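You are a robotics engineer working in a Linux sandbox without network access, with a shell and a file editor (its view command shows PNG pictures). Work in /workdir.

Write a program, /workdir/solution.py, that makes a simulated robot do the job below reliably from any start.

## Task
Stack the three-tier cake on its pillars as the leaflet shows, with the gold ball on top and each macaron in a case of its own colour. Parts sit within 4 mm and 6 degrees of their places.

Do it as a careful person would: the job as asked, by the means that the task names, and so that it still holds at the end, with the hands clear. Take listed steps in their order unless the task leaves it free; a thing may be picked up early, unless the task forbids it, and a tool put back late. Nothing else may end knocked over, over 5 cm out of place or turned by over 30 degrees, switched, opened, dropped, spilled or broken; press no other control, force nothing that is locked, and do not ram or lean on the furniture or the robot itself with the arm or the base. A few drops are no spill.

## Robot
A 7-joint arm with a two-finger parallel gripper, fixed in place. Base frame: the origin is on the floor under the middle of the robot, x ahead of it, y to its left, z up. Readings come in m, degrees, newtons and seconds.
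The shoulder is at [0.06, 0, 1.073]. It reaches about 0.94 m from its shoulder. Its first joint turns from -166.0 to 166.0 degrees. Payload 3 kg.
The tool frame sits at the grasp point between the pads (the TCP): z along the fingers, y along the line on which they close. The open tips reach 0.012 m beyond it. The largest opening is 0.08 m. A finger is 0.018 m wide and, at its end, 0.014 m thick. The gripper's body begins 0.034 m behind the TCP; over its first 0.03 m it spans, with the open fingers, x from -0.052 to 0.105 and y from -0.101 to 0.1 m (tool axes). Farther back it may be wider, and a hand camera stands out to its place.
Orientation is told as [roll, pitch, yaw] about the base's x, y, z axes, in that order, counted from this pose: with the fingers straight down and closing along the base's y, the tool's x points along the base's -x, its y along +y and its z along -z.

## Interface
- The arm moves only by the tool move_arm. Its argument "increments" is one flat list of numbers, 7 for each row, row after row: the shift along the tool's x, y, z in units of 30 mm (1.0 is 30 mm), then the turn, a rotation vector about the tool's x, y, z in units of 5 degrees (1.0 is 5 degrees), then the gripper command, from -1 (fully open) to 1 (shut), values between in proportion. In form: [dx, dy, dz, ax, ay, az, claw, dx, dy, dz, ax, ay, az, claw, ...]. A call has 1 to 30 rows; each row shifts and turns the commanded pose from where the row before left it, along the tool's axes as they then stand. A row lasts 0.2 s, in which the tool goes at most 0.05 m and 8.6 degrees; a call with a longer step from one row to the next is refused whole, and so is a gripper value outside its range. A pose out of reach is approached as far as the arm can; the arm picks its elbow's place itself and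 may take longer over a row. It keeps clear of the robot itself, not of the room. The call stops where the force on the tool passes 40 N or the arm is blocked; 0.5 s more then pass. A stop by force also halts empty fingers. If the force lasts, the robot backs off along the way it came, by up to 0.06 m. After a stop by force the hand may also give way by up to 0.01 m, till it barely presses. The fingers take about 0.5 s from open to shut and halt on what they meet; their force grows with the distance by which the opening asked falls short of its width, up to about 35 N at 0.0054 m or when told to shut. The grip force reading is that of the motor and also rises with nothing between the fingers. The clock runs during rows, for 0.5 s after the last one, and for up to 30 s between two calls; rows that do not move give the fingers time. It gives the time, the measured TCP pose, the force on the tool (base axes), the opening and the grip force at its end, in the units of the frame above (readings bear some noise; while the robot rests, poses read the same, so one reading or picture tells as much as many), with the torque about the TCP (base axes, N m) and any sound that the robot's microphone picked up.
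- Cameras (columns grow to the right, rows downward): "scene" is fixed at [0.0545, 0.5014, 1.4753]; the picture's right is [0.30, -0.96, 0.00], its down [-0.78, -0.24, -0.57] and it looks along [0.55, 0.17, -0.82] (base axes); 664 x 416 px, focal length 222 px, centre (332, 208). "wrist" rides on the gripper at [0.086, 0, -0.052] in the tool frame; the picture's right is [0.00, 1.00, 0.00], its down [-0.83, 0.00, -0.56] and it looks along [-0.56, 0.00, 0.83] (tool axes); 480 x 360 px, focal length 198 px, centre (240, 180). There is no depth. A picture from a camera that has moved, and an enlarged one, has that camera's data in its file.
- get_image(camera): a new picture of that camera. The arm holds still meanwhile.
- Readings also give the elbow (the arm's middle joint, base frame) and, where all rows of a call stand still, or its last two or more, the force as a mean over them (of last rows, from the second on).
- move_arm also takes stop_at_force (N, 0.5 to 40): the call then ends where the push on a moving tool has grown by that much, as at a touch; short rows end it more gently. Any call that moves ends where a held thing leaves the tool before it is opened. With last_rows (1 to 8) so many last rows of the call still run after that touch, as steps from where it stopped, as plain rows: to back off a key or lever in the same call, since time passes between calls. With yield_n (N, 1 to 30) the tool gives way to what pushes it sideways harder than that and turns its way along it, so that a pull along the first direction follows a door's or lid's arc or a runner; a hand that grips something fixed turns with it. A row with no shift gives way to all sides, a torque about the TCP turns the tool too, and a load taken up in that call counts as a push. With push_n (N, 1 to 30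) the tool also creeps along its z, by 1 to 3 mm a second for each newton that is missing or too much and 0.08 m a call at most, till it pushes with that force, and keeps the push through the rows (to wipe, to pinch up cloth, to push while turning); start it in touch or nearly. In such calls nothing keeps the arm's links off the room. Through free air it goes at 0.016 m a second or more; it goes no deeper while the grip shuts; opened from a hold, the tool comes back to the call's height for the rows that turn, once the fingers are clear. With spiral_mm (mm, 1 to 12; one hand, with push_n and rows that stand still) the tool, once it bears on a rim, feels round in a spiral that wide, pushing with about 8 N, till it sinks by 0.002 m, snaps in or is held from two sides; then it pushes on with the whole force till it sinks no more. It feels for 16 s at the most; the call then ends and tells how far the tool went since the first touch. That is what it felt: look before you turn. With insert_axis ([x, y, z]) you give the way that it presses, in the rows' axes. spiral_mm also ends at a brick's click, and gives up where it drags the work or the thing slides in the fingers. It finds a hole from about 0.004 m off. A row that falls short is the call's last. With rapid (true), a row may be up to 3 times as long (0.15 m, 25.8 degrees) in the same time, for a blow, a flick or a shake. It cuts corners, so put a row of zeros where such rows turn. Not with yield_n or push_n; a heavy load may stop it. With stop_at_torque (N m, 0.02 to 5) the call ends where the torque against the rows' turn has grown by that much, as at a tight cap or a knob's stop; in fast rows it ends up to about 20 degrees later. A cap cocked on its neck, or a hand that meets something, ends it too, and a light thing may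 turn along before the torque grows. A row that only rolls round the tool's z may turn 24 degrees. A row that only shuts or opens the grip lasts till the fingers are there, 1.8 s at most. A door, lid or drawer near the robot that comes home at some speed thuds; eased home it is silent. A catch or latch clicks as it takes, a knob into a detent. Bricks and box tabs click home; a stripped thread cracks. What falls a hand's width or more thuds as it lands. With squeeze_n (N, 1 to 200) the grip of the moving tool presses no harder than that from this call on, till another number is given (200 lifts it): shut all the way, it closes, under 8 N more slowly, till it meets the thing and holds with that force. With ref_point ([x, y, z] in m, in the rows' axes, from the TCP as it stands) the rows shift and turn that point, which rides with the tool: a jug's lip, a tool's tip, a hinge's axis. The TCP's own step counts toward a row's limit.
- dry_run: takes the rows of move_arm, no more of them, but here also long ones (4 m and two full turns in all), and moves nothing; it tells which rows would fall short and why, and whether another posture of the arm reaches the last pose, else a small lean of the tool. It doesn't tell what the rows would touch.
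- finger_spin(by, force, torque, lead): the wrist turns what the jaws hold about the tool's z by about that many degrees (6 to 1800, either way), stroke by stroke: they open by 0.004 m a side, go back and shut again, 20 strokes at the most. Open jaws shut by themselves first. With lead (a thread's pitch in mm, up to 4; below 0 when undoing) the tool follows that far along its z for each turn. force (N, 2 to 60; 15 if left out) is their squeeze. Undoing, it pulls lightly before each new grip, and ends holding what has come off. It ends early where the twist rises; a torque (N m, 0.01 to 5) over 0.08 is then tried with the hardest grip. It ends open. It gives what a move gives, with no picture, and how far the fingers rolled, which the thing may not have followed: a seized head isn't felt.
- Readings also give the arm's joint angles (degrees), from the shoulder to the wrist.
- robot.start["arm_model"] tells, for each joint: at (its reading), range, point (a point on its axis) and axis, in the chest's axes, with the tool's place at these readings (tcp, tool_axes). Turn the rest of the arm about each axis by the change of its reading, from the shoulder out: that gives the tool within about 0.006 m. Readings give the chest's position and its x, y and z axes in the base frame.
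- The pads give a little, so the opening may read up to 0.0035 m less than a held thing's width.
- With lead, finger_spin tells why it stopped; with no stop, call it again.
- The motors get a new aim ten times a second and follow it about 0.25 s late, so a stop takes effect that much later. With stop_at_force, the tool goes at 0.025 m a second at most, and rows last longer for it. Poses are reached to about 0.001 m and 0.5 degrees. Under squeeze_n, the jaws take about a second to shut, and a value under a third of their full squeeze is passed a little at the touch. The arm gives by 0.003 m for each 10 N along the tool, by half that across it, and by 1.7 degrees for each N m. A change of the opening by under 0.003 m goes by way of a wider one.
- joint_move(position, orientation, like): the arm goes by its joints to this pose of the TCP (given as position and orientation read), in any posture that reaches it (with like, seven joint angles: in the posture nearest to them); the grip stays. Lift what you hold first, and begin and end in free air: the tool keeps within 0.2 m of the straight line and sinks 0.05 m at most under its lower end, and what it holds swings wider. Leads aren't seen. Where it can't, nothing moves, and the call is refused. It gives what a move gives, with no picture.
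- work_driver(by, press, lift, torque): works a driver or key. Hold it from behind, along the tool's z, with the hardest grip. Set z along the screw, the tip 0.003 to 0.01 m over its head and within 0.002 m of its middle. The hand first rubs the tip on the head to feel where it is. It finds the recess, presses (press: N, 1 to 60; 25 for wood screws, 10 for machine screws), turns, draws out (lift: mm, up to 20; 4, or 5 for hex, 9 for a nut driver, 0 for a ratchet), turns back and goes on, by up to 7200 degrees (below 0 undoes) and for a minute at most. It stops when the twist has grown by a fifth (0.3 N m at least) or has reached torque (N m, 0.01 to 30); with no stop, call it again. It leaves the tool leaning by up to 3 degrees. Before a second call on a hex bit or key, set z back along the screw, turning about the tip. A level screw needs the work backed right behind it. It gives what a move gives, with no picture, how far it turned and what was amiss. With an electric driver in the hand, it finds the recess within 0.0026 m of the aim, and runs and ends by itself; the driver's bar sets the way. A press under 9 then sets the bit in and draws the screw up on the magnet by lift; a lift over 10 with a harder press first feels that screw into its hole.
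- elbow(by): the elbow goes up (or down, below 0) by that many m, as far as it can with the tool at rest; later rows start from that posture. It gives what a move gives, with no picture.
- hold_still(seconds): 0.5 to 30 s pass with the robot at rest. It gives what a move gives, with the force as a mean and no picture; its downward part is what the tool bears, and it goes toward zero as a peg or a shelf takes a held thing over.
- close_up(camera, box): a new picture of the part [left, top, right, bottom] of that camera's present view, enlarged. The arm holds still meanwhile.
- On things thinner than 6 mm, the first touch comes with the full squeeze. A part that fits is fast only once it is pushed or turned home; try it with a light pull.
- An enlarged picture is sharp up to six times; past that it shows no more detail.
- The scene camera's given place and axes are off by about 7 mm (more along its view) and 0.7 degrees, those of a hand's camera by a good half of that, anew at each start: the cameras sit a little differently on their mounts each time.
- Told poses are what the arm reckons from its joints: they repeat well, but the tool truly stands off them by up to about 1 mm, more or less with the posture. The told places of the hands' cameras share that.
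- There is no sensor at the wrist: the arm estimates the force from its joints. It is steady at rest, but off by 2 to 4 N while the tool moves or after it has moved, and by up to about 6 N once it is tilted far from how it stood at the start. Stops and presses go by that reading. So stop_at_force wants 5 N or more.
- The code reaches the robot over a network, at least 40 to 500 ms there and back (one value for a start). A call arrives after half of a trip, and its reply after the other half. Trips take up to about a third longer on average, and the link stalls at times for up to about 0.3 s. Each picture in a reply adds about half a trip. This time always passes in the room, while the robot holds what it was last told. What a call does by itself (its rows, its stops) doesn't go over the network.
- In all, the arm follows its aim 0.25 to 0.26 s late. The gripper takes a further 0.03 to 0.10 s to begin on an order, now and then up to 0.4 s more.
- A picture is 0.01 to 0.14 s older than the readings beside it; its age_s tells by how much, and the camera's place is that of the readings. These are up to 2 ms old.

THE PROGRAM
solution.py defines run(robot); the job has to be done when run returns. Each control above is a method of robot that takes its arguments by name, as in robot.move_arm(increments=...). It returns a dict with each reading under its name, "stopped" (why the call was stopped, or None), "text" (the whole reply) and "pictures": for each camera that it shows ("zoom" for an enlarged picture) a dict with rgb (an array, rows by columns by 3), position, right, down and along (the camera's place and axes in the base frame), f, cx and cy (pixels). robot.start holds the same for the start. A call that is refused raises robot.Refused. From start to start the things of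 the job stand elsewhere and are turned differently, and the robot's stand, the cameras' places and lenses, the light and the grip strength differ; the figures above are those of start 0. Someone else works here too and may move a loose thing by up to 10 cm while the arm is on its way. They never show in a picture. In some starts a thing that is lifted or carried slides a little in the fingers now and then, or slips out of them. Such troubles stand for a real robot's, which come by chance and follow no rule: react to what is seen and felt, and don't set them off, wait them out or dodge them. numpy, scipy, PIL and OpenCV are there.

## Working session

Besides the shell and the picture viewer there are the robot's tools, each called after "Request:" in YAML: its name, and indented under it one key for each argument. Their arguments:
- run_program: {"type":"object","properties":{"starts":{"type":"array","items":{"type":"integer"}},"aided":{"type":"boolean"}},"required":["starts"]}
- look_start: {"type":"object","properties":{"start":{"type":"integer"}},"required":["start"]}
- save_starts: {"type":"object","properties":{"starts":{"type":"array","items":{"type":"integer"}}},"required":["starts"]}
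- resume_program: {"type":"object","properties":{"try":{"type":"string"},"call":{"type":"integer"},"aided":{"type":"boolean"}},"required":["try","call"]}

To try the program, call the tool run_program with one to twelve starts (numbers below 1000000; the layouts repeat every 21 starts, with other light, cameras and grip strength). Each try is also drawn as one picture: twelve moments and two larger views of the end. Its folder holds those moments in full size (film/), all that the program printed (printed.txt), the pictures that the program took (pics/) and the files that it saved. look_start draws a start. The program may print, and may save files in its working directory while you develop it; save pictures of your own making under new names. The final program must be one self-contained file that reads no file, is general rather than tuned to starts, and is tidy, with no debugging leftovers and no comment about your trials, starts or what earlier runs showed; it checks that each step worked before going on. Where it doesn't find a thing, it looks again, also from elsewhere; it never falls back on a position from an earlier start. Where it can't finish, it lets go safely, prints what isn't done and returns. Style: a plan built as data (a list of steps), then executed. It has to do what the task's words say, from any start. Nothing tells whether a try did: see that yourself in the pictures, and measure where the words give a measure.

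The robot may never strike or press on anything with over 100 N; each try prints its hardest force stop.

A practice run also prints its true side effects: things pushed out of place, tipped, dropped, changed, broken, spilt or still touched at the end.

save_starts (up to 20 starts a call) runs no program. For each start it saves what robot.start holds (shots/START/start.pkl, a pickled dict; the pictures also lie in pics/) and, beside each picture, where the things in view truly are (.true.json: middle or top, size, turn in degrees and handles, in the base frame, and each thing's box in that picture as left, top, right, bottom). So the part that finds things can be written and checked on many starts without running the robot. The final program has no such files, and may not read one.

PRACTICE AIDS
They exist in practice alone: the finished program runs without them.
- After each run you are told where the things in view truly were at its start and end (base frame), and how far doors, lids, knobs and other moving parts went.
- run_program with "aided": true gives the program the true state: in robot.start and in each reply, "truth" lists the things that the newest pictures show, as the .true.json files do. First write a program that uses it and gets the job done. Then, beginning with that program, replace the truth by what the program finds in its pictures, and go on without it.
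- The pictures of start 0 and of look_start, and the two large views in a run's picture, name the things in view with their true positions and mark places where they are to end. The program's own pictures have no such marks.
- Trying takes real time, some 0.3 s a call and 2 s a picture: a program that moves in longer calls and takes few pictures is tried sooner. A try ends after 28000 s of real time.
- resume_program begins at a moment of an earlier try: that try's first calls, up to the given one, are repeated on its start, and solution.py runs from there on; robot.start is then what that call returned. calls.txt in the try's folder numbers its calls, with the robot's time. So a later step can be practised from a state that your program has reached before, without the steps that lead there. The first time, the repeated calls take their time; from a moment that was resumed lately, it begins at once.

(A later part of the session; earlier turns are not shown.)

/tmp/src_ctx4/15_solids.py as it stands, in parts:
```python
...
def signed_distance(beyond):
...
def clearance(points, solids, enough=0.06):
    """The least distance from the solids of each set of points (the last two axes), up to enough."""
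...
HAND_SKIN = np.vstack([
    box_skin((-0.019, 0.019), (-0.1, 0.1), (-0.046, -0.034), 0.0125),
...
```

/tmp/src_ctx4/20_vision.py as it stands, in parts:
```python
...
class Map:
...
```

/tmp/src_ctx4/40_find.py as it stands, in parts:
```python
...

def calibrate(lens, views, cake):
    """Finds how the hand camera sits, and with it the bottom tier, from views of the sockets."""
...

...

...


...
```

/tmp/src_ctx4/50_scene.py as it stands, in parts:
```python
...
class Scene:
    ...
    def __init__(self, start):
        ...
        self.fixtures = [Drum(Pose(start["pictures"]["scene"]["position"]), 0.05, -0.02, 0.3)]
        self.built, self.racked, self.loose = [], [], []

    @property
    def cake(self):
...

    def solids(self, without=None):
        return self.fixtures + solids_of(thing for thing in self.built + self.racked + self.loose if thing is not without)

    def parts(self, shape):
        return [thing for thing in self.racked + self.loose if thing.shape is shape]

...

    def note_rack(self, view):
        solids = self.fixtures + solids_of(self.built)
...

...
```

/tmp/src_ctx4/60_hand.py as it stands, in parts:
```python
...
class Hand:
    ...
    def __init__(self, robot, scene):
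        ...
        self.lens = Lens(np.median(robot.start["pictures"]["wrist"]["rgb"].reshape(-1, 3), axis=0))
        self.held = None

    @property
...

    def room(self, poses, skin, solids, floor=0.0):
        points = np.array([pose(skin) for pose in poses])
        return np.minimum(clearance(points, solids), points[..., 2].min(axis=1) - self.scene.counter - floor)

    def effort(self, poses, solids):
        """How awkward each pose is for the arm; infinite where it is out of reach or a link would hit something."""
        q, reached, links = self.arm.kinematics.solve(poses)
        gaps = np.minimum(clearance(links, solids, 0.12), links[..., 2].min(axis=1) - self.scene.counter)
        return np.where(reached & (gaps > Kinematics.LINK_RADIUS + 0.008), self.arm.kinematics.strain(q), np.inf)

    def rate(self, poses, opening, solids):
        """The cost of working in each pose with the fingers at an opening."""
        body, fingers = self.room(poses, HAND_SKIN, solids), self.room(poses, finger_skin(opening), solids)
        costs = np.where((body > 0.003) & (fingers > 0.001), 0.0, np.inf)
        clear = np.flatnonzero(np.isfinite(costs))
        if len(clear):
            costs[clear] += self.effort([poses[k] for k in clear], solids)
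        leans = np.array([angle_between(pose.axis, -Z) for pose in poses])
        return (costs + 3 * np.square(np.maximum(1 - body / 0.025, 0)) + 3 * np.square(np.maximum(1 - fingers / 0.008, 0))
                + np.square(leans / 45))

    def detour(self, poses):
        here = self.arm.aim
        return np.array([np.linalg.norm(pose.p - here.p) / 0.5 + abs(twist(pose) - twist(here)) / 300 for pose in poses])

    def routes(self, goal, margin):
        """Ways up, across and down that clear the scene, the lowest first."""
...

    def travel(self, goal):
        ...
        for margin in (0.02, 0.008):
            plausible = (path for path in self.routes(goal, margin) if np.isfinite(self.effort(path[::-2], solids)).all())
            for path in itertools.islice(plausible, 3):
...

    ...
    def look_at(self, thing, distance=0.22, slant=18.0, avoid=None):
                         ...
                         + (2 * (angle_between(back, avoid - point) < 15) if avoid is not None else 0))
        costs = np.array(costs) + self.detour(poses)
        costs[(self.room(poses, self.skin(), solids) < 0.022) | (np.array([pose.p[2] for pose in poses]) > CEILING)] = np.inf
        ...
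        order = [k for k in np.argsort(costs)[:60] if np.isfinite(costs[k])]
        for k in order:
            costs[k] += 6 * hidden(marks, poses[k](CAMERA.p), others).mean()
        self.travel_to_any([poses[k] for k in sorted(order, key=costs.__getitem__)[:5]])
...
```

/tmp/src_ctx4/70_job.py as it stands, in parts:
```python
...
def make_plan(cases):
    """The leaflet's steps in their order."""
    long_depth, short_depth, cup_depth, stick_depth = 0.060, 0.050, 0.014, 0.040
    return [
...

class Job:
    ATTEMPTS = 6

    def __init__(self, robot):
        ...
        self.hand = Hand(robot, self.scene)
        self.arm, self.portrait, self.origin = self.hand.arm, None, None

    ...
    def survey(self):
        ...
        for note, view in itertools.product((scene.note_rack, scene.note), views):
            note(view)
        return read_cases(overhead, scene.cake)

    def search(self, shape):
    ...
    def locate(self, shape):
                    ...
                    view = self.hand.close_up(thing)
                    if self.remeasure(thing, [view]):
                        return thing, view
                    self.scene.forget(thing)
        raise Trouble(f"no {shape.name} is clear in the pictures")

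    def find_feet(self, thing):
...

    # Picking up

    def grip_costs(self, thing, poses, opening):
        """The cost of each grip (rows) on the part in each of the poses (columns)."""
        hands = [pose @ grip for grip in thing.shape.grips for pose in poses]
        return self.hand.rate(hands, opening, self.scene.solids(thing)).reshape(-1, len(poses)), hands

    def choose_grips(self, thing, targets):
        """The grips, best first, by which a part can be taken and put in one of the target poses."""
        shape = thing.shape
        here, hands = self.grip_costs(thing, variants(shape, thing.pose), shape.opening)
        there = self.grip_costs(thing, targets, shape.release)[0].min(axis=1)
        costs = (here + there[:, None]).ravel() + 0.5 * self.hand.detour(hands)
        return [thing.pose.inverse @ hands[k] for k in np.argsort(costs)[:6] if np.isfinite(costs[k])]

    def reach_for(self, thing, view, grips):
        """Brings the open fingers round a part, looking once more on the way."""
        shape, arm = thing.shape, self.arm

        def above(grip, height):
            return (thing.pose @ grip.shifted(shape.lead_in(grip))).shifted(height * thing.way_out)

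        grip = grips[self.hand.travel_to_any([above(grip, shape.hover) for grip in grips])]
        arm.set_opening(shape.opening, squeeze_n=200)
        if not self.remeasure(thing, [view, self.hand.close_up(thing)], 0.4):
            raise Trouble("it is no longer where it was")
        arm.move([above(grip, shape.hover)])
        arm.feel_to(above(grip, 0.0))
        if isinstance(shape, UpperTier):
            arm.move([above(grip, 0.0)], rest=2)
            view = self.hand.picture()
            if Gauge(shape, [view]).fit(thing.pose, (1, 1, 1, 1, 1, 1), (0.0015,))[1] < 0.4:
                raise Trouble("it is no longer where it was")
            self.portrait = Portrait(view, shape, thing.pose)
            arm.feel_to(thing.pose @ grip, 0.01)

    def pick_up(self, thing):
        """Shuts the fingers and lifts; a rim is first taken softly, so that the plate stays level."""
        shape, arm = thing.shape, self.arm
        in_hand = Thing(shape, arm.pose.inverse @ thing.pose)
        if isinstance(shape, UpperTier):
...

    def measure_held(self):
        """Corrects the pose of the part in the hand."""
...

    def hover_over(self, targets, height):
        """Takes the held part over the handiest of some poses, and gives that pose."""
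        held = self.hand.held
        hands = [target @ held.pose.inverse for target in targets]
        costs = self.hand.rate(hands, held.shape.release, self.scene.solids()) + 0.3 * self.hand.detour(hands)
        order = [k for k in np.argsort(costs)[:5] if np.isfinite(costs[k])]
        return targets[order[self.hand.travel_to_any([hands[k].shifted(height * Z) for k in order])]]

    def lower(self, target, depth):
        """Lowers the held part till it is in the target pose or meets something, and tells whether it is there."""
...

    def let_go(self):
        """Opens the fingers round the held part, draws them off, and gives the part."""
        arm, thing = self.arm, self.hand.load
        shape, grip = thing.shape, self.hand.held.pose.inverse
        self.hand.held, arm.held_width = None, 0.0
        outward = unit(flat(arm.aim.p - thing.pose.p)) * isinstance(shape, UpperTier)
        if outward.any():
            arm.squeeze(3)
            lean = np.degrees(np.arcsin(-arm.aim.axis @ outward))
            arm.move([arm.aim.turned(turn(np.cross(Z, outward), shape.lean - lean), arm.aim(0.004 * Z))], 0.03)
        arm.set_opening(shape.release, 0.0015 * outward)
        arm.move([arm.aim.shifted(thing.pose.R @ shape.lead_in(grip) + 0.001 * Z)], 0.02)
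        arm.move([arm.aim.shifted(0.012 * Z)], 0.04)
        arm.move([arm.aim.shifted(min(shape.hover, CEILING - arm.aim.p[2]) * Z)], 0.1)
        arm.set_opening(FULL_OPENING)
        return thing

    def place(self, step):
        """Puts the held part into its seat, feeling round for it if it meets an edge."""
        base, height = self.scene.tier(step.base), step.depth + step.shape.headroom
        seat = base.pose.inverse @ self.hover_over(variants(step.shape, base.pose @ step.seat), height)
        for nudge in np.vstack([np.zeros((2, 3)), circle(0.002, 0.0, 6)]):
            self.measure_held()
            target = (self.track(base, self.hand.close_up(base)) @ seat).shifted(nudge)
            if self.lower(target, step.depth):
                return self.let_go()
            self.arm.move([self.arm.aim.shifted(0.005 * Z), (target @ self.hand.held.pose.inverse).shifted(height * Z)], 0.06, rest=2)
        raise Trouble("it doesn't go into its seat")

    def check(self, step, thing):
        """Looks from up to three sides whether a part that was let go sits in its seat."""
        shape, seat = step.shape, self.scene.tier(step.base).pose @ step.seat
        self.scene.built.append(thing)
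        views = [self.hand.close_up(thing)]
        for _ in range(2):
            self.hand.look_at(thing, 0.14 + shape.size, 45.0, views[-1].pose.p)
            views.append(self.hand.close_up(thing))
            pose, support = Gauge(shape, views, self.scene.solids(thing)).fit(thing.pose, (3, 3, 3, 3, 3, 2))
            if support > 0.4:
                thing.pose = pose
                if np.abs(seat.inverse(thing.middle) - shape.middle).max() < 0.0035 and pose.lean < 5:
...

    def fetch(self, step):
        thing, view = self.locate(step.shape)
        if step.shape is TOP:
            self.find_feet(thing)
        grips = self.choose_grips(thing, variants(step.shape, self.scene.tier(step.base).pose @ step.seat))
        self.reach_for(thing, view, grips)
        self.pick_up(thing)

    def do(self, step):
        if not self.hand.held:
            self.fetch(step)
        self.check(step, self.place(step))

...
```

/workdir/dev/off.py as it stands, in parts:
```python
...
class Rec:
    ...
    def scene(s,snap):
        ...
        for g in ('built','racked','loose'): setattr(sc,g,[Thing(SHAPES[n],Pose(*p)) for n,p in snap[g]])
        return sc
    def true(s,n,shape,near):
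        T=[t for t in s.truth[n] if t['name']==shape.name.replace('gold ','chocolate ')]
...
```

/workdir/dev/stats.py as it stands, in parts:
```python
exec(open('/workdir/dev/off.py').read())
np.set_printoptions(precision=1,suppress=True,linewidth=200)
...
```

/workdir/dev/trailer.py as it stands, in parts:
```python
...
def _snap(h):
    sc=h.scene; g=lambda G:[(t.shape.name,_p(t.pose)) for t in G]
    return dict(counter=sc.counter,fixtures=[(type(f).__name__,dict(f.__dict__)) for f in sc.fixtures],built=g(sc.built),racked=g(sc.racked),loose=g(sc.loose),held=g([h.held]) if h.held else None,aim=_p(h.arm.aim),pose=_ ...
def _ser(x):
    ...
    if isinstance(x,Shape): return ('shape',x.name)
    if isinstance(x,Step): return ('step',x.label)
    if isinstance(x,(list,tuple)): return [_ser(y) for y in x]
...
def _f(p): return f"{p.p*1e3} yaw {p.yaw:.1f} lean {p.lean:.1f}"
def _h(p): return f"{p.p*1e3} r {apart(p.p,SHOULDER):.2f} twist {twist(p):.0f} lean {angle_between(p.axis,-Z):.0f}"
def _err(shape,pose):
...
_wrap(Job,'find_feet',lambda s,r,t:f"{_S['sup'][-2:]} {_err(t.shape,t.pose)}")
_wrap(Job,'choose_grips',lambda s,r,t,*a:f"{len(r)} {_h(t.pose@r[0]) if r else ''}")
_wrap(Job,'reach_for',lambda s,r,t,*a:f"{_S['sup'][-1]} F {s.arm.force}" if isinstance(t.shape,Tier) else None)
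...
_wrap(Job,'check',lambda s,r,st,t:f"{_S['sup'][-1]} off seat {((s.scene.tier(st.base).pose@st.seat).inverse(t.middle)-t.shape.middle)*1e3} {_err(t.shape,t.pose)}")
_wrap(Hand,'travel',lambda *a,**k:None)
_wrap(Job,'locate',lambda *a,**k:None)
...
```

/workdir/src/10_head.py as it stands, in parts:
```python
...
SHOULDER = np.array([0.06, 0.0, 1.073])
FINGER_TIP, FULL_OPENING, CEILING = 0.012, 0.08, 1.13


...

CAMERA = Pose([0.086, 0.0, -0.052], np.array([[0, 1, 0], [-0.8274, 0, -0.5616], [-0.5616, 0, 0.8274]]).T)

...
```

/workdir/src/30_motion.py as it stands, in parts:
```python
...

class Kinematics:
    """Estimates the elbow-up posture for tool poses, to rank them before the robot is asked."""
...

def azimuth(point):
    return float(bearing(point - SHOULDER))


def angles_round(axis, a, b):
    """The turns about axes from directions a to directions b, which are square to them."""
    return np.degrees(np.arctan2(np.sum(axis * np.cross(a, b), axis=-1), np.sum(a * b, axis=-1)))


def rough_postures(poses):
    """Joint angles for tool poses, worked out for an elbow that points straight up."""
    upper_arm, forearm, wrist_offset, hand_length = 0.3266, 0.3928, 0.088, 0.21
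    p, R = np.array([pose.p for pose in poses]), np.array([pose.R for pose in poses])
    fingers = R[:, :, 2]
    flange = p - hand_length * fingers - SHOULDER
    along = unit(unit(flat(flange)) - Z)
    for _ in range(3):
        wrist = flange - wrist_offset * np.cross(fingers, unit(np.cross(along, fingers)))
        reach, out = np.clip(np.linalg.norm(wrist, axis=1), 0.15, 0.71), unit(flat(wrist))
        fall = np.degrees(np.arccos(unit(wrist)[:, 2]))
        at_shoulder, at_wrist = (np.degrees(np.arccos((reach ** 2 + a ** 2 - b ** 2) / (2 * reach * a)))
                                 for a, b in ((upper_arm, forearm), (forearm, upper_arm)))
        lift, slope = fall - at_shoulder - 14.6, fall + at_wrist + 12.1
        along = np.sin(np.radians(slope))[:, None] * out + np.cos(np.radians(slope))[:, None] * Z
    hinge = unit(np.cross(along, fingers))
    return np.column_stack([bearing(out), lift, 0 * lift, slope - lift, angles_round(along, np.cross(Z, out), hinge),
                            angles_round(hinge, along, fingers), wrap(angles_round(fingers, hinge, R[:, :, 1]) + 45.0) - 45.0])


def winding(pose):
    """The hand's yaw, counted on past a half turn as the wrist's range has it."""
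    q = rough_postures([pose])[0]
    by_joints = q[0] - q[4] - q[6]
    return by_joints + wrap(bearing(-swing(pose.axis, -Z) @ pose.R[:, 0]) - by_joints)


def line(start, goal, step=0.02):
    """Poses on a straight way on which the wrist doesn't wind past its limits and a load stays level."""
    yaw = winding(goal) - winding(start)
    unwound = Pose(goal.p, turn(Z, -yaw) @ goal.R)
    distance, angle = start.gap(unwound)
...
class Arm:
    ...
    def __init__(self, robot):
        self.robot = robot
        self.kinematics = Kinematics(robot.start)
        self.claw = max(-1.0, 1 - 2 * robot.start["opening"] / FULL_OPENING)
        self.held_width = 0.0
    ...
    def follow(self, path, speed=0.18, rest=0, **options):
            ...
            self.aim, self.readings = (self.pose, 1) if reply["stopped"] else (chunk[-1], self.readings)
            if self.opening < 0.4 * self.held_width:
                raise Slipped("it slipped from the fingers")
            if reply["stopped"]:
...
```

```bash
cd /workdir && python3 - <<'E'
p='/workdir/src/30_motion.py'; s=open(p).read()
a=s.index('class Kinematics'); b=s.index('def line(')
s=s[:a]+'''def azimuth(point):
    return float(bearing(point - SHOULDER))


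def angles_round(axis, a, b):
    """The turns about axes from directions a to directions b, which are square to them."""
    return np.degrees(np.arctan2(np.sum(axis * np.cross(a, b), axis=-1), np.sum(a * b, axis=-1)))


class Postures:
    """The arm's joint angles and links for tool poses, with the elbow straight up, to rank them before the robot is asked."""
    UPPER_ARM, FOREARM, WRIST_OFFSET, HAND, LINK_RADIUS = 0.3266, 0.3928, 0.088, 0.21, 0.068
    LOW, HIGH = np.array([[-158, -93, -158, 38, -158, -27, -203], [158, 93, 158, 168, 158, 173, 113]])

    def __init__(self, poses):
        R = np.array([pose.R for pose in poses])
        fingers = R[:, :, 2]
        flange = np.array([pose.p for pose in poses]) - self.HAND * fingers - SHOULDER
        out = unit(flat(flange))
        along = unit(out - Z)
        for _ in range(4):
            hinge = unit(np.cross(along, fingers))
            hinge[np.sum(hinge * np.cross(Z, out), axis=1) < -0.85] *= -1
            wrist = flange - self.WRIST_OFFSET * np.cross(fingers, hinge)
            reach, out = np.clip(np.linalg.norm(wrist, axis=1), 0.1, 0.719), unit(flat(wrist))
            at_shoulder, at_wrist = (np.arccos((reach ** 2 + a ** 2 - b ** 2) / (2 * reach * a))
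                                     for a, b in itertools.permutations((self.UPPER_ARM, self.FOREARM)))
            fall = np.arccos(unit(wrist)[:, 2])
            lift, slope = np.degrees(fall - at_shoulder) - 14.6, np.degrees(fall + at_wrist) + 12.1
            along, upper = (heading(angle)[:, 1:2] * out + heading(angle)[:, :1] * Z for angle in (slope, lift + 14.6))
        self.angles = np.column_stack([
            bearing(out), lift, 0 * lift, slope - lift, angles_round(along, np.cross(Z, out), hinge),
            angles_round(hinge, along, fingers), wrap(angles_round(fingers, hinge, R[:, :, 1]) + 45.0) - 45.0])
        elbow = self.UPPER_ARM * upper
        self.links = SHOULDER + np.stack([elbow + share * (wrist - elbow) for share in np.linspace(0.2, 1, 5)] + [flange], axis=1)

    @property
    def strain(self):
        """Grows as a posture nears a joint's limit, full stretch or the wrist's singular line; infinite past a limit."""
        q = self.angles
        room = np.minimum(q - self.LOW, self.HIGH - q)
        return (np.square(np.maximum(1 - room / 25, 0)).sum(axis=1) + np.square(np.maximum(1 - q[:, 5] / 25, 0))
                + np.square(q[:, 4] / 110) + np.where(room.min(axis=1) < 0, np.inf, 0.0))


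def winding(pose):
    """The hand's yaw, counted on past a half turn as the wrist's range has it."""
    q = Postures([pose]).angles[0]
    by_joints = q[0] - q[4] - q[6]
    return by_joints + wrap(bearing(-swing(pose.axis, -Z) @ pose.R[:, 0]) - by_joints)


'''+s[b:]
s=s.replace("        self.kinematics = Kinematics(robot.start)\n","")
s=s.replace('''            if self.opening < 0.4 * self.held_width:
''','''            if self.opening < 0.4 * self.held_width or "left the tool" in str(reply["stopped"]):
''')
open(p,'w').write(s)

p='/workdir/src/40_find.py'; s=open(p).read()
s=s.replace('''def calibrate(lens''','''def find_brink(views, solids, origin, yaws, stretch):
    """The clearest edge of the counter that has one of these directions, some way out from a point on the counter."""
    found = []
    for yaw, distance in itertools.product(yaws, (0.2, 0.35, 0.5)):
        guess = upright(origin - distance * heading(yaw + 90), yaw)
        gauge = Gauge(Brink(*stretch), views, solids, guess.R)
        turns = span(8, 1) if len(yaws) > 1 else [0]
        found.append(gauge.changed(guess, gauge.search(guess, ([0], span(80, 4), [0], [0], [0], turns), 0.006)))
    best = max(found, key=lambda pose: gauge.contrast(pose, 0.006))
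    pose, support = Gauge(gauge.shape, views, solids, best.R).fit(best, (0, 6, 0, 0, 0, len(yaws) > 1), (0.008, 0.004))
    return pose if support > 0.4 else None


def calibrate(lens''')
open(p,'w').write(s)
E
cat > /tmp/a.py <<'E'
exec(open('/workdir/dev/off.py').read())
np.set_printoptions(precision=1,suppress=True)
rng=np.random.default_rng(0)
ims=[]
for s in range(10):
    R=Rec(f'runs/012_start{s}'); it=[i for i in R.items if i['name']=='survey'][0]; sn=it['after']; sc=R.scene(sn); cake=sc.cake
    V=[R.view(n,sn) for n in range(sn['pic']-4,sn['pic']+1)]
    t=time.time()
    f=find_brink(V,sc.solids(),cake.p,azimuth(cake.p)-90+span(45,15),(-.5,.5))
    l=find_brink(V,sc.solids(),f(f.inverse(cake.p)*X),[f.yaw-90],(-.25,-.01))
    print(s,f.yaw,f.inverse(cake.p)*1e3,l and (l.yaw,l.inverse(cake.p)*1e3),time.time()-t)
    im=overlay(V[0],Brink(-.5,.5),f,solids=sc.solids())
    if l: overlay(V[0],Brink(-.25,-.01),l,im=im,col=(0,0,255))
    ims.append(im)
sheet(ims,4,scale=.8)
E
python3 /tmp/a.py | cut -c1-420
```

```text
0 -45.01978447206159 [  3.9 199.2   0. ] (-135.0197844720616, array([-199.2,  493.2,    0. ])) 0.993915319442749
1 -45.1677517385132 [  7.5 198.5   0. ] (-135.1677517385132, array([-198.5,  493.6,    0. ])) 1.072864294052124
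2 -44.83540421318912 [ 21.4 198.7   0. ] (-134.83540421318912, array([-198.7,  492.5,    0. ])) 1.2908978462219238
3 -44.992394026311565 [-24.2 199.1   0. ] (-134.99239402631156, array([-199.1,  493.3,    0. ])) 1.060251235961914
4 -45.120883318913734 [ -8.3 198.9   0. ] (-135.12088331891374, array([-198.9,  494.2,    0. ])) 1.1202681064605713
5 -44.8907126567394 [  4.6 198.7   0. ] (-134.8907126567394, array([-198.7,  493.5,    0. ])) 1.2062876224517822
6 -45.144683108996794 [ -8.2 199.3   0. ] (-135.1446831089968, array([-199.3,  493.5,    0. ])) 1.1411936283111572
7 -44.93145239022471 [ -8.1 199.1   0. ] (-134.9314523902247, array([-199.1,  496. ,    0. ])) 0.9476394653320312
8 -44.84310395154681 [  4.9 198.3   0. ] (-134.84310395154685, array([-198.3,  492.3,    0. ])) 0.8029654026031494
9 -44.953056265311766 [ -8.7 199.4   0. ] (-134.95305626531177, array([-199.4,  494.6,    0. ])) 0.8023669719696045
```

View /tmp/m.png

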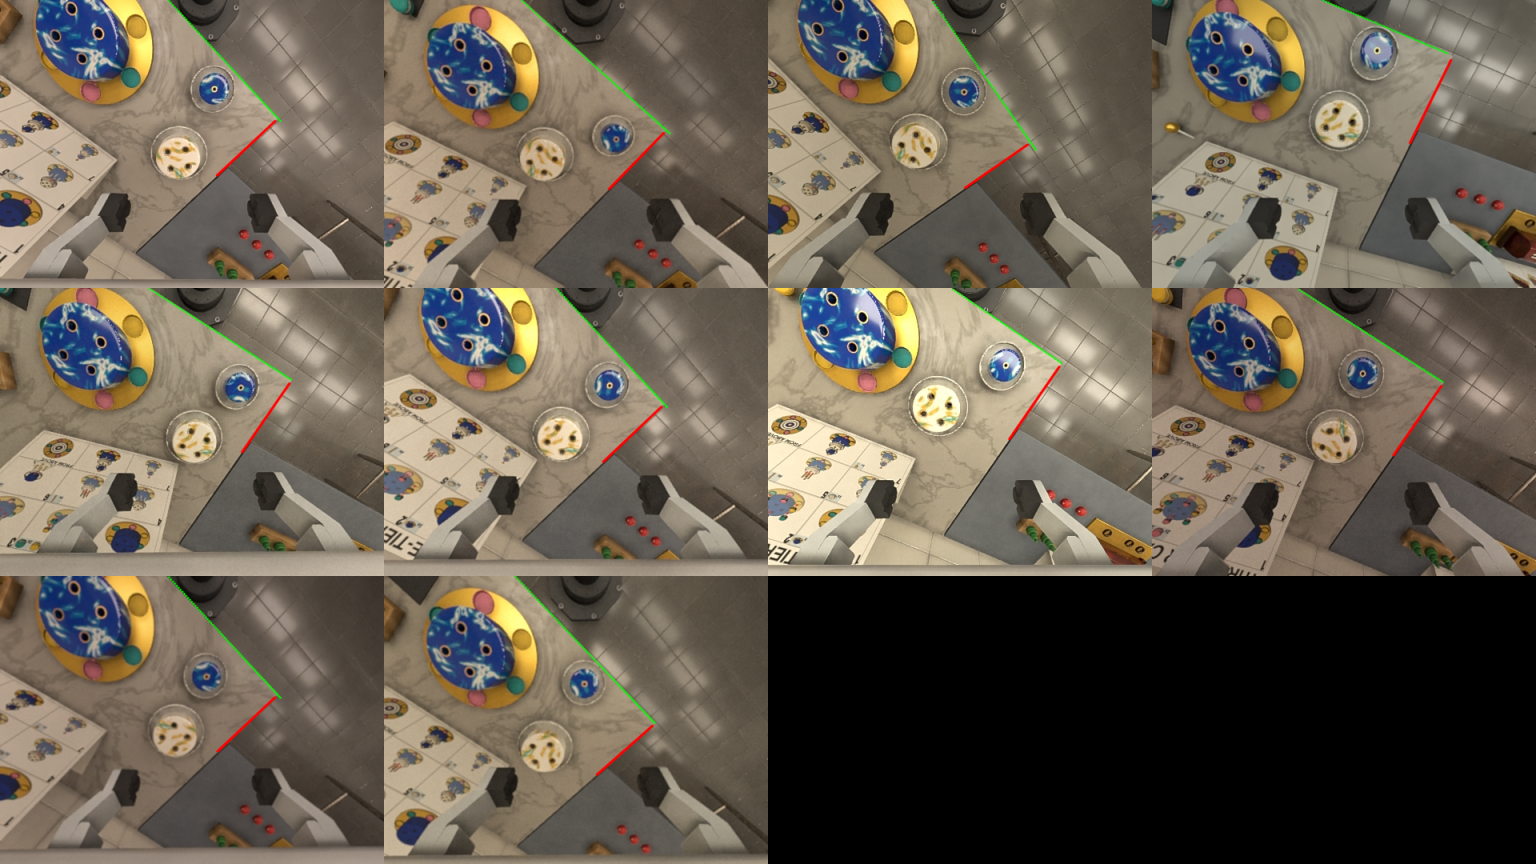

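```bash
cd /workdir && python3 - <<'E'
p='/workdir/src/50_scene.py'; s=open(p).read()
s=s.replace('''        self.built, self.racked, self.loose = [], [], []
''','''        self.built, self.racked, self.loose = [], [], []
        self.front = self.side = None
''')
s=s.replace('''    def parts(self, shape):''','''    def above_counter(self, points):
        """Distances from the counter, which ends at its front edge once that is known."""
        height = points[..., 2] - self.counter
        return signed_distance(np.array([height, -self.front.inverse(points)[..., 1]])) if self.front else height

    def free_spots(self, thing, keep_off=()):
        """Places on the counter where a part can be put down, the near, roomy and well reached ones first."""
        spots = Map(self.cake.p, 0.56, 0.01).points.reshape(-1, 3)
        room = clearance(spots[:, None] + 0.01 * Z, self.solids(thing) + list(keep_off), 0.2) - thing.shape.size
        inside = np.minimum(self.front.inverse(spots)[:, 1], self.side.inverse(spots)[:, 1])
        way, reach = (np.linalg.norm(flat(spots - point), axis=1) for point in (thing.middle, SHOULDER))
        costs = 0.7 * way + np.abs(reach - 0.55) - 1.5 * np.minimum(room, 0.1) - 0.5 * np.minimum(inside, 0.12)
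        usable = np.flatnonzero((room > 0.012) & (inside > 0.06) & (inside < 0.4))
        return spots[usable[np.argsort(costs[usable])]]

    def parts(self, shape):''')
s=s.replace('''    def note_rack(self, view):''','''    def note_edges(self, views):
        """The counter's edge toward the robot, and its end on the left of the cake."""
        cake, solids = self.cake.p, self.solids()
        self.front = find_brink(views, solids, cake, azimuth(cake) - 90 + span(45, 15), (-0.5, 0.5))
        if self.front:
            self.side = find_brink(views, solids, self.front(self.front.inverse(cake) * X), [self.front.yaw - 90], (-0.25, -0.01))
        if not self.side:
            raise Trouble("the counter's edges aren't clear in the pictures")

    def note_rack(self, view):''')
open(p,'w').write(s)

p='/workdir/src/60_hand.py'; s=open(p).read()
s=s.replace("        self.held = None\n","        self.held = self.grip = None\n")
a=s.index('    def room(self'); b=s.index('    def routes(')
s=s[:a]+'''    def room(self, poses, skin, solids, floor=0.0):
        """How far the skin stays from the solids, and from a floor over the counter, in each pose."""
        points = np.array([pose(skin) for pose in poses]).reshape(-1, len(skin), 3)
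        return np.minimum(clearance(points, solids), self.scene.above_counter(points).min(axis=1) - floor)

    def effort(self, poses, solids):
        """How awkward each pose is for the arm; infinite where it is out of reach or a link would hit something."""
        postures = Postures(poses)
        gaps = np.minimum(clearance(postures.links, solids, 0.12), self.scene.above_counter(postures.links).min(axis=1))
        return np.where(gaps > Postures.LINK_RADIUS + 0.008, postures.strain, np.inf)

    def rate(self, poses, opening, solids):
        """The cost of working in each pose with the fingers at an opening."""
        costs = self.effort(poses, solids) + np.square(np.degrees(np.arccos(np.clip([-pose.axis[2] for pose in poses], -1, 1))) / 45)
        for skin, least, ample in ((finger_skin(opening), 0.001, 0.008), (HAND_SKIN, 0.003, 0.025)):
            left = np.flatnonzero(np.isfinite(costs))
            room = self.room([poses[k] for k in left], skin, solids)
            costs[left] += np.where(room > least, 3 * np.square(np.maximum(1 - room / ample, 0)), np.inf)
        return costs

    def detour(self, poses):
        """How long the way to each pose is, roughly."""
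        q = Postures([self.arm.aim] + poses).angles
        return np.linalg.norm([pose.p - self.arm.aim.p for pose in poses], axis=1) / 0.5 + np.abs(q[1:, 6] - q[0, 6]) / 300

'''+s[b:]
a=s.index('        costs = np.array(costs) + self.detour(poses)'); b=s.index('        for k in order:\n            costs[k] += 6')
s=s[:a]+'''        costs = np.array(costs) + self.detour(poses) + self.effort(poses, solids)
        costs[(self.room(poses, self.skin(), solids) < 0.022) | (np.array([pose.p[2] for pose in poses]) > CEILING)] = np.inf
        marks, others, order = thing.pose(thing.shape.skin[::3]), self.scene.solids(thing), cheapest(costs, 60)
'''+s[b:]
s=s.replace("self.effort(path[::-2], solids)","self.effort(path, solids)")
open(p,'w').write(s)

p='/workdir/src/10_head.py'; s=open(p).read()
s=s.replace('''CAMERA = Pose(''','''def cheapest(costs, count):
    """The numbers of the lowest costs that are finite."""
    return [k for k in np.argsort(costs)[:count] if np.isfinite(costs[k])]


CAMERA = Pose(''')
open(p,'w').write(s)

p='/workdir/src/70_job.py'; s=open(p).read()
s=s.replace("0.060, 0.050, 0.014, 0.040","0.060, 0.048, 0.016, 0.040")
s=s.replace('''            note(view)
        return read_cases''','''            note(view)
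        scene.note_edges(views)
        return read_cases''')
s=s.replace('''                    if self.remeasure(thing, [view]):
                        return thing, view
''','''                    if self.remeasure(thing, [view]):
                        if shape is TOP:
                            self.find_feet(thing)
                        return thing, view
''')
s=s.replace("self.arm, self.portrait, self.origin = self.hand.arm, None, None","self.arm, self.portrait = self.hand.arm, None")
a=s.index('    # Picking up'); b=s.index('    def measure_held')
s=s[:a]+'''    # Picking up

    def grip_costs(self, grips, shape, poses, solids):
        """The cost of each grip (second axis) on a part in each pose (first axis) and at each of its turns (third axis)."""
        hands = [variant @ grip.pose for pose in poses for grip in grips for variant in variants(shape, pose)]
        return self.hand.rate(hands, grips[0].opening, solids).reshape(len(poses), len(grips), -1)

    def pair_costs(self, grips, shape, poses, targets, solids):
        """Like grip_costs, with the cost of putting the part in the handiest of the targets added."""
        there = self.grip_costs(grips, shape, targets, solids).min(axis=(0, 2))
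        return self.grip_costs(grips, shape, poses, solids) + there[:, None]

    def choose_grips(self, thing, grips, targets):
        """The grips, best first, by which a part can be taken and put in one of the target poses."""
        costs = self.pair_costs(grips, thing.shape, [thing.pose], targets, self.scene.solids(thing)).ravel()
        grips = [grip.turned(yaw) for grip in grips for yaw in thing.shape.turns]
        return [grips[k] for k in cheapest(costs + 0.5 * self.hand.detour([thing.pose @ grip.pose for grip in grips]), 6)]

    def reach_for(self, thing, view, grips):
        """Brings the open fingers round a part in one of the grips, looking once more on the way, and gives that grip."""
        shape, arm = thing.shape, self.arm

        def before(grip, height):
            return (thing.pose @ grip.pose.shifted(grip.lead_in)).shifted(height * thing.way_out)

        grip = grips[self.hand.travel_to_any([before(grip, shape.hover) for grip in grips])]
        arm.set_opening(grip.opening, squeeze_n=200)
        if not self.remeasure(thing, [view, self.hand.close_up(thing)], 0.4):
            raise Trouble("it is no longer where it was")
        arm.move([before(grip, shape.hover)])
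        arm.feel_to(before(grip, 0.0))
        if isinstance(shape, UpperTier):
            arm.move([before(grip, 0.0)], rest=2)
            view = self.hand.picture()
            if Gauge(shape, [view]).fit(thing.pose, (1, 1, 1, 1, 1, 1), (0.0015,))[1] < 0.4:
                raise Trouble("it is no longer where it was")
            self.portrait = Portrait(view, shape, thing.pose)
            arm.feel_to(thing.pose @ grip.pose, 0.01)
        return grip

    def grasp(self, thing, view, grips):
        """Takes hold of a part; a rim is first taken softly and raised a little, so that the plate stays level."""
        arm, grip = self.arm, self.reach_for(thing, view, grips)
        in_hand = Thing(thing.shape, arm.pose.inverse @ thing.pose)
        if grip.lean:
            arm.set_opening(0.0, squeeze_n=7)
            arm.move([arm.aim.shifted(0.002 * Z)], 0.02, rest=1)
        arm.squeeze(grip.squeeze)
        if not -0.006 < arm.opening - grip.width < 0.005:
            raise Trouble("the fingers didn't close on it")
        self.scene.forget(thing)
        self.hand.held, self.hand.grip, arm.held_width = in_hand, grip, arm.opening

    def pick_up(self, thing, view, grips):
        self.grasp(thing, view, grips)
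        self.arm.move([self.arm.aim.shifted(0.012 * thing.way_out)], 0.03)
        self.arm.move([self.arm.aim.shifted(0.033 * thing.way_out)], 0.06, rest=2)
        self.measure_held()

'''+s[b:]
a=s.index('    def hover_over'); b=s.index('    def lower')
s=s[:a]+'''    def hover_over(self, targets, height):
        """Takes the held part over the handiest of some poses and their turns, and gives that pose."""
        held = self.hand.held
        targets = [variant for target in targets for variant in variants(held.shape, target)]
        hands = [target @ held.pose.inverse for target in targets]
        order = cheapest(self.hand.rate(hands, self.hand.grip.release, self.scene.solids()) + 0.3 * self.hand.detour(hands), 5)
        return targets[order[self.hand.travel_to_any([hands[k].shifted(height * Z) for k in order])]]

'''+s[b:]
a=s.index('    def let_go'); b=s.index('    def place(')
s=s[:a]+'''    def let_go(self):
        """Opens the fingers round the held part, draws them off, and gives the part."""
        arm, thing, grip = self.arm, self.hand.load, self.hand.grip
        self.hand.held, arm.held_width = None, 0.0
        outward = unit(flat(arm.aim.p - thing.pose.p)) * bool(grip.lean)
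        if grip.lean:
            arm.squeeze(3)
            lean = np.degrees(np.arcsin(-arm.aim.axis @ outward))
            arm.move([arm.aim.turned(turn(np.cross(Z, outward), grip.lean - lean), arm.aim(0.004 * Z))], 0.03)
        arm.set_opening(grip.release, 0.0015 * outward)
        arm.move([arm.aim.shifted(thing.pose.R @ grip.lead_in + 0.001 * Z)], 0.02)
        arm.move([arm.aim.shifted(0.012 * Z)], 0.04)
        arm.move([arm.aim.shifted(min(thing.shape.hover, CEILING - arm.aim.p[2]) * Z)], 0.1)
        arm.set_opening(FULL_OPENING)
        return thing

    def put_down(self, places):
        """Leaves the held part on the counter in one of the poses."""
        place = self.hover_over(places, 0.03)
        self.measure_held()
        self.lower(place, 0.006)
        self.scene.loose.append(self.let_go())

    # Moving parts on the counter

    def turn_round(self, thing, view, seat):
        """Lays a part where and how a grip that can seat it is possible."""
        shape, solids = thing.shape, self.scene.solids(thing)
        places = [upright(spot, yaw) @ shape.resting for spot in self.scene.free_spots(thing)[:60:20] for yaw in range(0, 360, 30)]
        places = [places[k] for k in cheapest(self.pair_costs(shape.grips, shape, places, [seat], solids).min(axis=(1, 2)), 8)]
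        if not places:
            raise Trouble("there is no place where it could be gripped")
        self.pick_up(thing, view, self.choose_grips(thing, shape.spare_grips, places))
        self.put_down(places)

    def put_aside(self, shape, keep_off):
        thing, view = self.locate(shape)
        places = [thing.pose.shifted(flat(spot - thing.middle)) for spot in self.scene.free_spots(thing, keep_off)[:4]]
        if not places:
            raise Trouble(f"there is no room to put the {shape.name} aside")
        self.pick_up(thing, view, self.choose_grips(thing, shape.spare_grips, places))
        self.put_down(places)

    def edge_place(self, thing, seat, solids):
        """The best pose to which a tier can slide, past the solids, so that its rim overhangs the counter; or None."""
        front, start, shape = self.scene.front, thing.pose, thing.shape

        def lane_room(spot):
            return clearance(np.linspace(start.p, spot, 20)[:, None] + 0.01 * Z, solids, 0.15) - shape.rim

        spots = [front([along, OVERHANG, 0.0]) for along in front.inverse(start.p)[0] + span(0.24, 0.015)]
        spots = [spot for spot in spots if self.scene.side.inverse(spot)[1] > shape.rim
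                 and lane_room(spot).min() > min(0.012, lane_room(spot)[0] - 0.001)]
        places = [upright(spot, start.yaw + by) for spot in spots for by in span(45, 7.5)]
        if not places:
            return None
        costs = self.pair_costs(shape.grips, shape, places, [seat], solids).min(axis=(1, 2))
        costs += [6 * apart(place.p, seat.p) + place.gap(start)[1] / 90 for place in places]
        return next((places[k] for k in cheapest(costs, 1)), None)

    def slide(self, thing, view, place):
        """Draws a tier over the counter by its rim."""
        shape, solids = thing.shape, self.scene.solids(thing)
        way, stages = place.p - thing.pose.p - 0.03 * self.scene.front.R[:, 1], [thing.pose.toward(place, k / 6) for k in range(7)]
        costs = self.grip_costs(shape.spare_grips, shape, stages, solids).max(axis=0).ravel()
        grips = [grip.turned(yaw) for grip in shape.spare_grips for yaw in shape.turns]
        costs += [np.square(angle_between(flat(stages[3].R @ grip.pose.p), way) / 25) for grip in grips]
        self.grasp(thing, view, [grips[k] for k in cheapest(costs, 3)])
        for stage in (stages[4], place):
            hand = (stage @ self.hand.held.pose.inverse).p
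            turned = turn(Z, stage.yaw - self.hand.load.pose.yaw) @ self.arm.aim.R
            self.arm.move([Pose([*hand[:2], self.arm.aim.p[2]], turned)], 0.05, rest=2)
            self.measure_held()
        self.arm.move([self.arm.aim.shifted(-0.002 * Z)], 0.02)
        self.scene.loose.append(self.let_go())

    def bring_to_edge(self, thing, view, seat):
        """Slides a heavy tier to the counter's edge, where a finger gets under it, or first clears its way there."""
        scene = self.scene
        place = self.edge_place(thing, seat, scene.solids(thing))
        if place:
            return self.slide(thing, view, place)
        place, others = self.edge_place(thing, seat, scene.solids(*scene.loose)), [t for t in scene.loose if t is not thing]
        if not place or not others:
            raise Trouble("it has no free way to the counter's edge")
        lane = solids_of(Thing(thing.shape, thing.pose.toward(place, share)) for share in np.linspace(0, 1, 12))
        self.put_aside(min(others, key=lambda other: clearance(other.middle[None], lane, 1.0)).shape, lane)

    # Seating

'''+s[b:]
s=s.replace("self.hover_over(variants(step.shape, base.pose @ step.seat), height)","self.hover_over([base.pose @ step.seat], height)")
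a=s.index('    def fetch('); b=s.index('    def do(')
s=s[:a]+'''    def fetch(self, step):
        """Picks a part up in a grip that can seat it; where there is none, the part is moved first."""
        seat = self.scene.tier(step.base).pose @ step.seat
        for _ in range(5):
            thing, view = self.locate(step.shape)
            grips = self.choose_grips(thing, step.shape.grips, [seat])
            if grips:
                return self.pick_up(thing, view, grips)
            (self.bring_to_edge if step.shape is MIDDLE else self.turn_round)(thing, view, seat)
        raise Trouble("there is no way to grip it")

'''+s[b:]
s=s.replace("class Job:\n    ATTEMPTS = 6\n","class Job:\n    ATTEMPTS = 6\n")
open(p,'w').write(s)
p='/workdir/src/10_head.py'; s=open(p).read()
s=s.replace("FINGER_TIP, FULL_OPENING, CEILING = 0.012, 0.08, 1.13","FINGER_TIP, FULL_OPENING, CEILING = 0.012, 0.08, 1.13\nOVERHANG = 0.045")
open(p,'w').write(s)
p='/workdir/src/50_scene.py'; s=open(p).read()
s=s.replace('''    def solids(self, without=None):
        return self.fixtures + solids_of(thing for thing in self.built + self.racked + self.loose if thing is not without)''','''    def solids(self, *without):
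        return self.fixtures + solids_of(thing for thing in self.built + self.racked + self.loose if thing not in without)''')
open(p,'w').write(s)
p='/workdir/src/15_solids.py'; s=open(p).read()
open(p,'w').write(s)

p='/workdir/dev/trailer.py'; s=open(p).read()
s=s.replace("twist {twist(p):.0f} lean","q {Postures([p]).angles[0].round()[[0,4,5,6]]} lean")
s=s.replace("_h(t.pose@r[0])","_h(t.pose@r[0].pose)")
s=s.replace("n=_S['n'],pic=","front=sc.front and _p(sc.front),side=sc.side and _p(sc.side),n=_S['n'],pic=")
s=s.replace("    if isinstance(x,Step):","    if isinstance(x,Grip): return ('grip',_p(x.pose))\n    if isinstance(x,(Drum,Block)): return ('solid',)\n    if isinstance(x,Step):")
s=s.replace("_wrap(Hand,'travel'","""_wrap(Job,'edge_place',lambda s,r,t,*a:f"from {s.scene.front.inverse(t.pose.p)*1e3} yaw {t.pose.yaw:.0f} to "+(f"{s.scene.front.inverse(r.p)*1e3} yaw {r.yaw:.0f}" if r else 'None'))
_wrap(Job,'slide',lambda s,r,t,v,p:f"off {(s.scene.loose[-1].pose.p-p.p)*1e3} {s.scene.loose[-1].pose.yaw-p.yaw:.1f}")
_wrap(Job,'put_down',lambda s,r,p:f"{s.scene.loose[-1].shape.name} {s.scene.front.inverse(s.scene.loose[-1].middle)*1e3}")
_wrap(Job,'grasp',lambda s,r,t,*a:f"{_h(s.arm.pose)} real q {_S['last'].get('joint angles')} open {s.arm.opening*1e3:.1f}" if isinstance(t.shape,Tier) or t.shape is BALL else None)
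_wrap(Hand,'travel'""")
open(p,'w').write(s)
p='/workdir/dev/off.py'; s=open(p).read()
s=s.replace("        return sc\n","        sc.front,sc.side=(snap.get(k) and Pose(*snap[k]) for k in ('front','side'))\n        return sc\n")
open(p,'w').write(s)
E
cat > /tmp/a.py <<'E'
exec(open('/workdir/dev/off.py').read())
np.set_printoptions(precision=0,suppress=True)
class RB:
    def __init__(s,st): s.start=st
for s in range(10):
    R=Rec(f'runs/012_start{s}'); it=[i for i in R.items if i['name']=='survey'][0]; sn=it['after']; sc=R.scene(sn); cake=sc.cake
    V=[R.view(n,sn) for n in range(sn['pic']-4,sn['pic']+1)]
    sc.note_edges(V)
    job=Job(RB(pickle.load(open(f'shots/{s}/start.pkl','rb')))); job.scene=job.hand.scene=sc
    plan=make_plan([('pink',BOTTOM.CASE_CIRCLE*heading(15+60.*k)+.012*Z) for k in range(6)])
    sc.loose=[t for t in sc.loose if not isinstance(t.shape,Macaron)]
    sc.built+=[Thing(p.shape,cake@p.seat) for p in plan[:10]]
    seat=cake@plan[10].seat; mid=sc.parts(MIDDLE)[0]; top=sc.parts(TOP)[0]
    C=upright(cake.p,-45).inverse
    t=time.time(); out=f'{s} mid {C(mid.pose.p)[:2]*1e3} top {C(top.pose.p)[:2]*1e3}'
    place=job.edge_place(mid,seat,sc.solids(mid))
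    if not place:
        place=job.edge_place(mid,seat,sc.solids(*sc.loose))
        lane=solids_of(Thing(MIDDLE,mid.pose.toward(place,k)) for k in np.linspace(0,1,12))
        sp=sc.free_spots(top,lane)[:4]; pl=[top.pose.shifted(flat(x-top.middle)) for x in sp]
        out+=f' park {C(sp[0])[:2]*1e3} {len(job.choose_grips(top,TOP.spare_grips,pl))}'
        top.pose=pl[0]; place=job.edge_place(mid,seat,sc.solids(mid))
    if place:
        def grasp(th,v,g):
            global out
            out+=f' drag {[round(bearing(C.R@mid.pose.R@x.pose.p)) for x in g]}'; raise Trouble
        job.grasp=grasp
        try: job.slide(mid,None,place)
        except Trouble: pass
        out+=f' to {C(place.p)[:2]*1e3} turn {place.yaw-mid.pose.yaw:.0f}'
        mid.pose=place; g=job.choose_grips(mid,MIDDLE.grips,[seat])
        out+=f' pinch {[round(bearing(C.R@place.R@x.pose.p)) for x in g]}'
        out+=f' ok yaw {[y for y in range(-25,26,5) if job.choose_grips(Thing(MIDDLE,place@upright(np.zeros(3),y)),MIDDLE.grips,[seat]) or sc.forget(mid)]}'
    print(out,round(time.time()-t))
    ball=sc.parts(BALL)
    if ball:
        t=time.time()
        sc.loose=ball; b=ball[0]; m=Thing(MIDDLE,seat); tp=Thing(TOP,seat@plan[15].seat); sc.built+=[m,tp]; bs=tp.pose@plan[16].seat
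        g=job.choose_grips(b,BALL.grips,[bs]); o=f'   ball {C(b.middle)[:2]*1e3} direct {len(g)}'
        def pk(th,v,g):
            global o; o+=f' spare {len(g)}'
        def pd(pl):
            global o; o+=f' places {len(pl)} {C(pl[0](BALL.middle))[:2]*1e3}'
        job.pick_up=pk; job.put_down=pd; job.turn_round(b,None,bs); print(o,round(time.time()-t))
E
python3 /tmp/a.py | cut -c1-420
```

```text
0 mid [-350.   69.] top [-297. -124.] park [-403. -134.] 6 drag [-70] to [-200. -154.] turn -15 pinch [-111, -111, -81, -81] ok yaw [-25, -20, -15, -10, -5, 0, 5, 10, 15, 20] 1
   ball [396. -14.] direct 0 spare 3 places 8 [509. -85.] 1
1 mid [-263.   79.] top [-378.  -88.] park [-431. -134.] 6 drag [-99, -99, -121] to [-219. -153.] turn 30 pinch [-118, -118, -88, -88] ok yaw [-25, -20, -15, -10, -5, 0, 5, 10, 15, 20] 1
   ball [ 458. -101.] direct 0 spare 6 places 8 [453. -99.] 1
2 mid [-284.   54.] top [-254. -131.] park [-389. -134.] 6 drag [] to [-208. -154.] turn 38 pinch [-116, -116, -86, -86, -56, -56] ok yaw [-25, -20, -15, -10, -5, 0, 5, 10, 15, 20, 25] 1
   ball [218.  35.] direct 0 spare 0 places 8 [544. -49.] 1
3 mid [-272.   58.] top [-298. -128.] park [-431. -134.] 6 drag [65] to [-212. -154.] turn 22 pinch [-111, -111] ok yaw [-15, -10, -5, 0, 5, 10, 15, 20, 25] 1
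   ball [168. 230.] direct 0 spare 0 places 8 [233. -92.] 1
4 mid [-334.   80.] top [-365. -103.] park [-403. -134.] 6 drag [] to [-200. -153.] turn 8 pinch [-113, -113] ok yaw [-10, -5, 0, 5, 10, 15, 20, 25] 0
   ball [312. -44.] direct 3 spare 6 places 8 [311. -99.] 0
5 mid [-331.   64.] top [-331. -122.] park [-403. -134.] 6 drag [-48] to [-196. -154.] turn 30 pinch [-112, -112, -82, -82] ok yaw [-25, -20, -15, -10, -5, 0, 5, 10, 15, 20] 1
   ball [349.  19.] direct 0 spare 0 places 8 [488. -92.] 1
6 mid [-259.   69.] top [-355. -106.] park [-431. -134.] 6 drag [-99, -99] to [-229. -154.] turn 8 pinch [-110, -110] ok yaw [-15, -10, -5, 0, 5, 10, 15, 20, 25] 1
   ball [326. 233.] direct 0 spare 0 places 8 [ 354. -113.] 1
7 mid [-308.   85.] top [-286. -101.] park [-389. -134.] 6 drag [] to [-203. -154.] turn 8 pinch [-109, -109] ok yaw [-15, -10, -5, 0, 5, 10, 15, 20, 25] 1
   ball [259. 290.] direct 0 spare 0 places 8 [ 354. -113.] 1
8 mid [-342.   79.] top [-295.  -95.] park [-403. -134.] 6 drag [] to [-192. -154.] turn 38 pinch [-113, -113, -83, -83] ok yaw [-25, -20, -15, -10, -5, 0, 5, 10, 15, 20] 1
   ball [323. 247.] direct 0 spare 3 places 8 [474. -78.] 0
9 mid [-298.   80.] top [-250. -135.] park [-389. -134.] 6 drag [-75, -53, -53] to [-208. -155.] turn -15 pinch [-117, -117, -87, -87] ok yaw [-25, -20, -15, -10, -5, 0, 5, 10, 15, 20, 25] 1
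   ball [378.  22.] direct 0 spare 0 places 8 [488. -92.] 1
```

```bash
cd /workdir && sed -i 's/sc.loose=ball; b=ball\[0\]/sc.racked=sc.racked[:1]; sc.loose=ball; b=ball[0]/' /tmp/a.py && python3 - <<'E'
s=open('/tmp/a.py').read()
s=s.replace("        out+=f' to {C(place.p)","""        gs=[g.turned(y) for g in MIDDLE.spare_grips for y in MIDDLE.turns]
        gs=[g for g in gs if abs(bearing(C.R@mid.pose.toward(place,.5).R@g.pose.p)+80)<35]
        for g in gs:
            P=[mid.pose.toward(place,k/6)@g.pose for k in range(7)]
            if s in (2,4,7): print('    ',round(bearing(C.R@mid.pose.R@g.pose.p)),job.hand.effort(P,sc.solids(mid)),job.hand.room(P,HAND_SKIN,sc.solids(mid))*1e3,job.hand.room(P,HAND_SKIN,[]).min().round(4))
        out+=f' to {C(place.p)""")
open('/tmp/a.py','w').write(s)
E
python3 /tmp/a.py | cut -c1-150 | grep -v " mid "
```

```text
   ball [396. -14.] direct 0 spare 6 places 8 [509. -85.] 1
   ball [ 458. -101.] direct 0 spare 6 places 8 [453. -99.] 1
     -127 [0. 0. 0. 0. 0. 0. 1.] [-20. -19.  -5.  18.  38.  58.  60.] 0.0059
     -127 [0. 0. 0. 0. 0. 0. 1.] [-20. -19.  -5.  -2.   9.  49.  60.] 0.0059
     -105 [0. 0. 0. 1. 1. 1. 1.] [-14.   6.   7.  24.  40.  55.  60.] 0.0057
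     -105 [0. 0. 0. 1. 1. 1. 1.] [-14.   6.  -2.  17.  40.  55.  60.] 0.0057
     -82 [ 0.  1.  2.  2. inf inf inf] [ 6.  6.  6. 12. 24. 34. 45.] 0.0056
     -82 [ 0.  1.  2.  2. inf inf inf] [ 6.  5.  6. 12. 24. 38. 52.] 0.0056
   ball [218.  35.] direct 0 spare 0 places 8 [544. -49.] 1
   ball [168. 230.] direct 0 spare 0 places 8 [ 283. -113.] 1
     -102 [0. 1. 1. 1. 1. 1. 1.] [-19.  -7.   6.  17.  36.  56.  60.] 0.0065
     -102 [0. 1. 1. 1. 1. 1. 1.] [-19.  -7.  -1.  -1.  17.  54.  60.] 0.0065
     -79 [ 2.  3.  1. inf inf inf inf] [ 7.  7.  7. 14. 33. 52. 60.] 0.0065
     -79 [ 2.  3.  1. inf inf inf inf] [ 7.  0. -0. 14. 33. 52. 60.] 0.0065
     -57 [ 3.  4.  5. inf inf inf inf] [ 7.  7.  6.  6. 13. 31. 52.] 0.0063
     -57 [ 3.  4.  5. inf inf inf inf] [ 7.  7.  6.  6. 13. 35. 56.] 0.0063
   ball [312. -44.] direct 3 spare 6 places 8 [311. -99.] 1
   ball [349.  19.] direct 0 spare 0 places 8 [488. -92.] 1
   ball [326. 233.] direct 0 spare 0 places 8 [ 354. -113.] 1
     -97 [1. 1. 1. 1. 1. 1. 1.] [-10.  -1.   7.  17.  37.  57.  60.] 0.0067
     -97 [1. 1. 1. 1. 1. 1. 1.] [-10.  -1.  -1.  -1.  20.  56.  60.] 0.0067
     -75 [ 2.  4.  5. inf inf inf inf] [ 7.  7.  6. 10. 29. 49. 60.] 0.0064
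     -75 [inf  4.  5. inf inf inf inf] [ 7.  6.  6. 10. 29. 49. 60.] 0.0064
     -52 [ 2.  5.  5. inf inf inf inf] [ 6.  6.  6.  6.  6. 24. 46.] 0.006
     -52 [ 2.  4.  5. inf inf inf inf] [ 6.  6.  6.  6.  6. 29. 52.] 0.006
   ball [259. 290.] direct 0 spare 0 places 8 [ 354. -113.] 0
   ball [323. 247.] direct 0 spare 6 places 8 [474. -78.] 1
   ball [378.  22.] direct 0 spare 0 places 8 [396. -71.] 1
```

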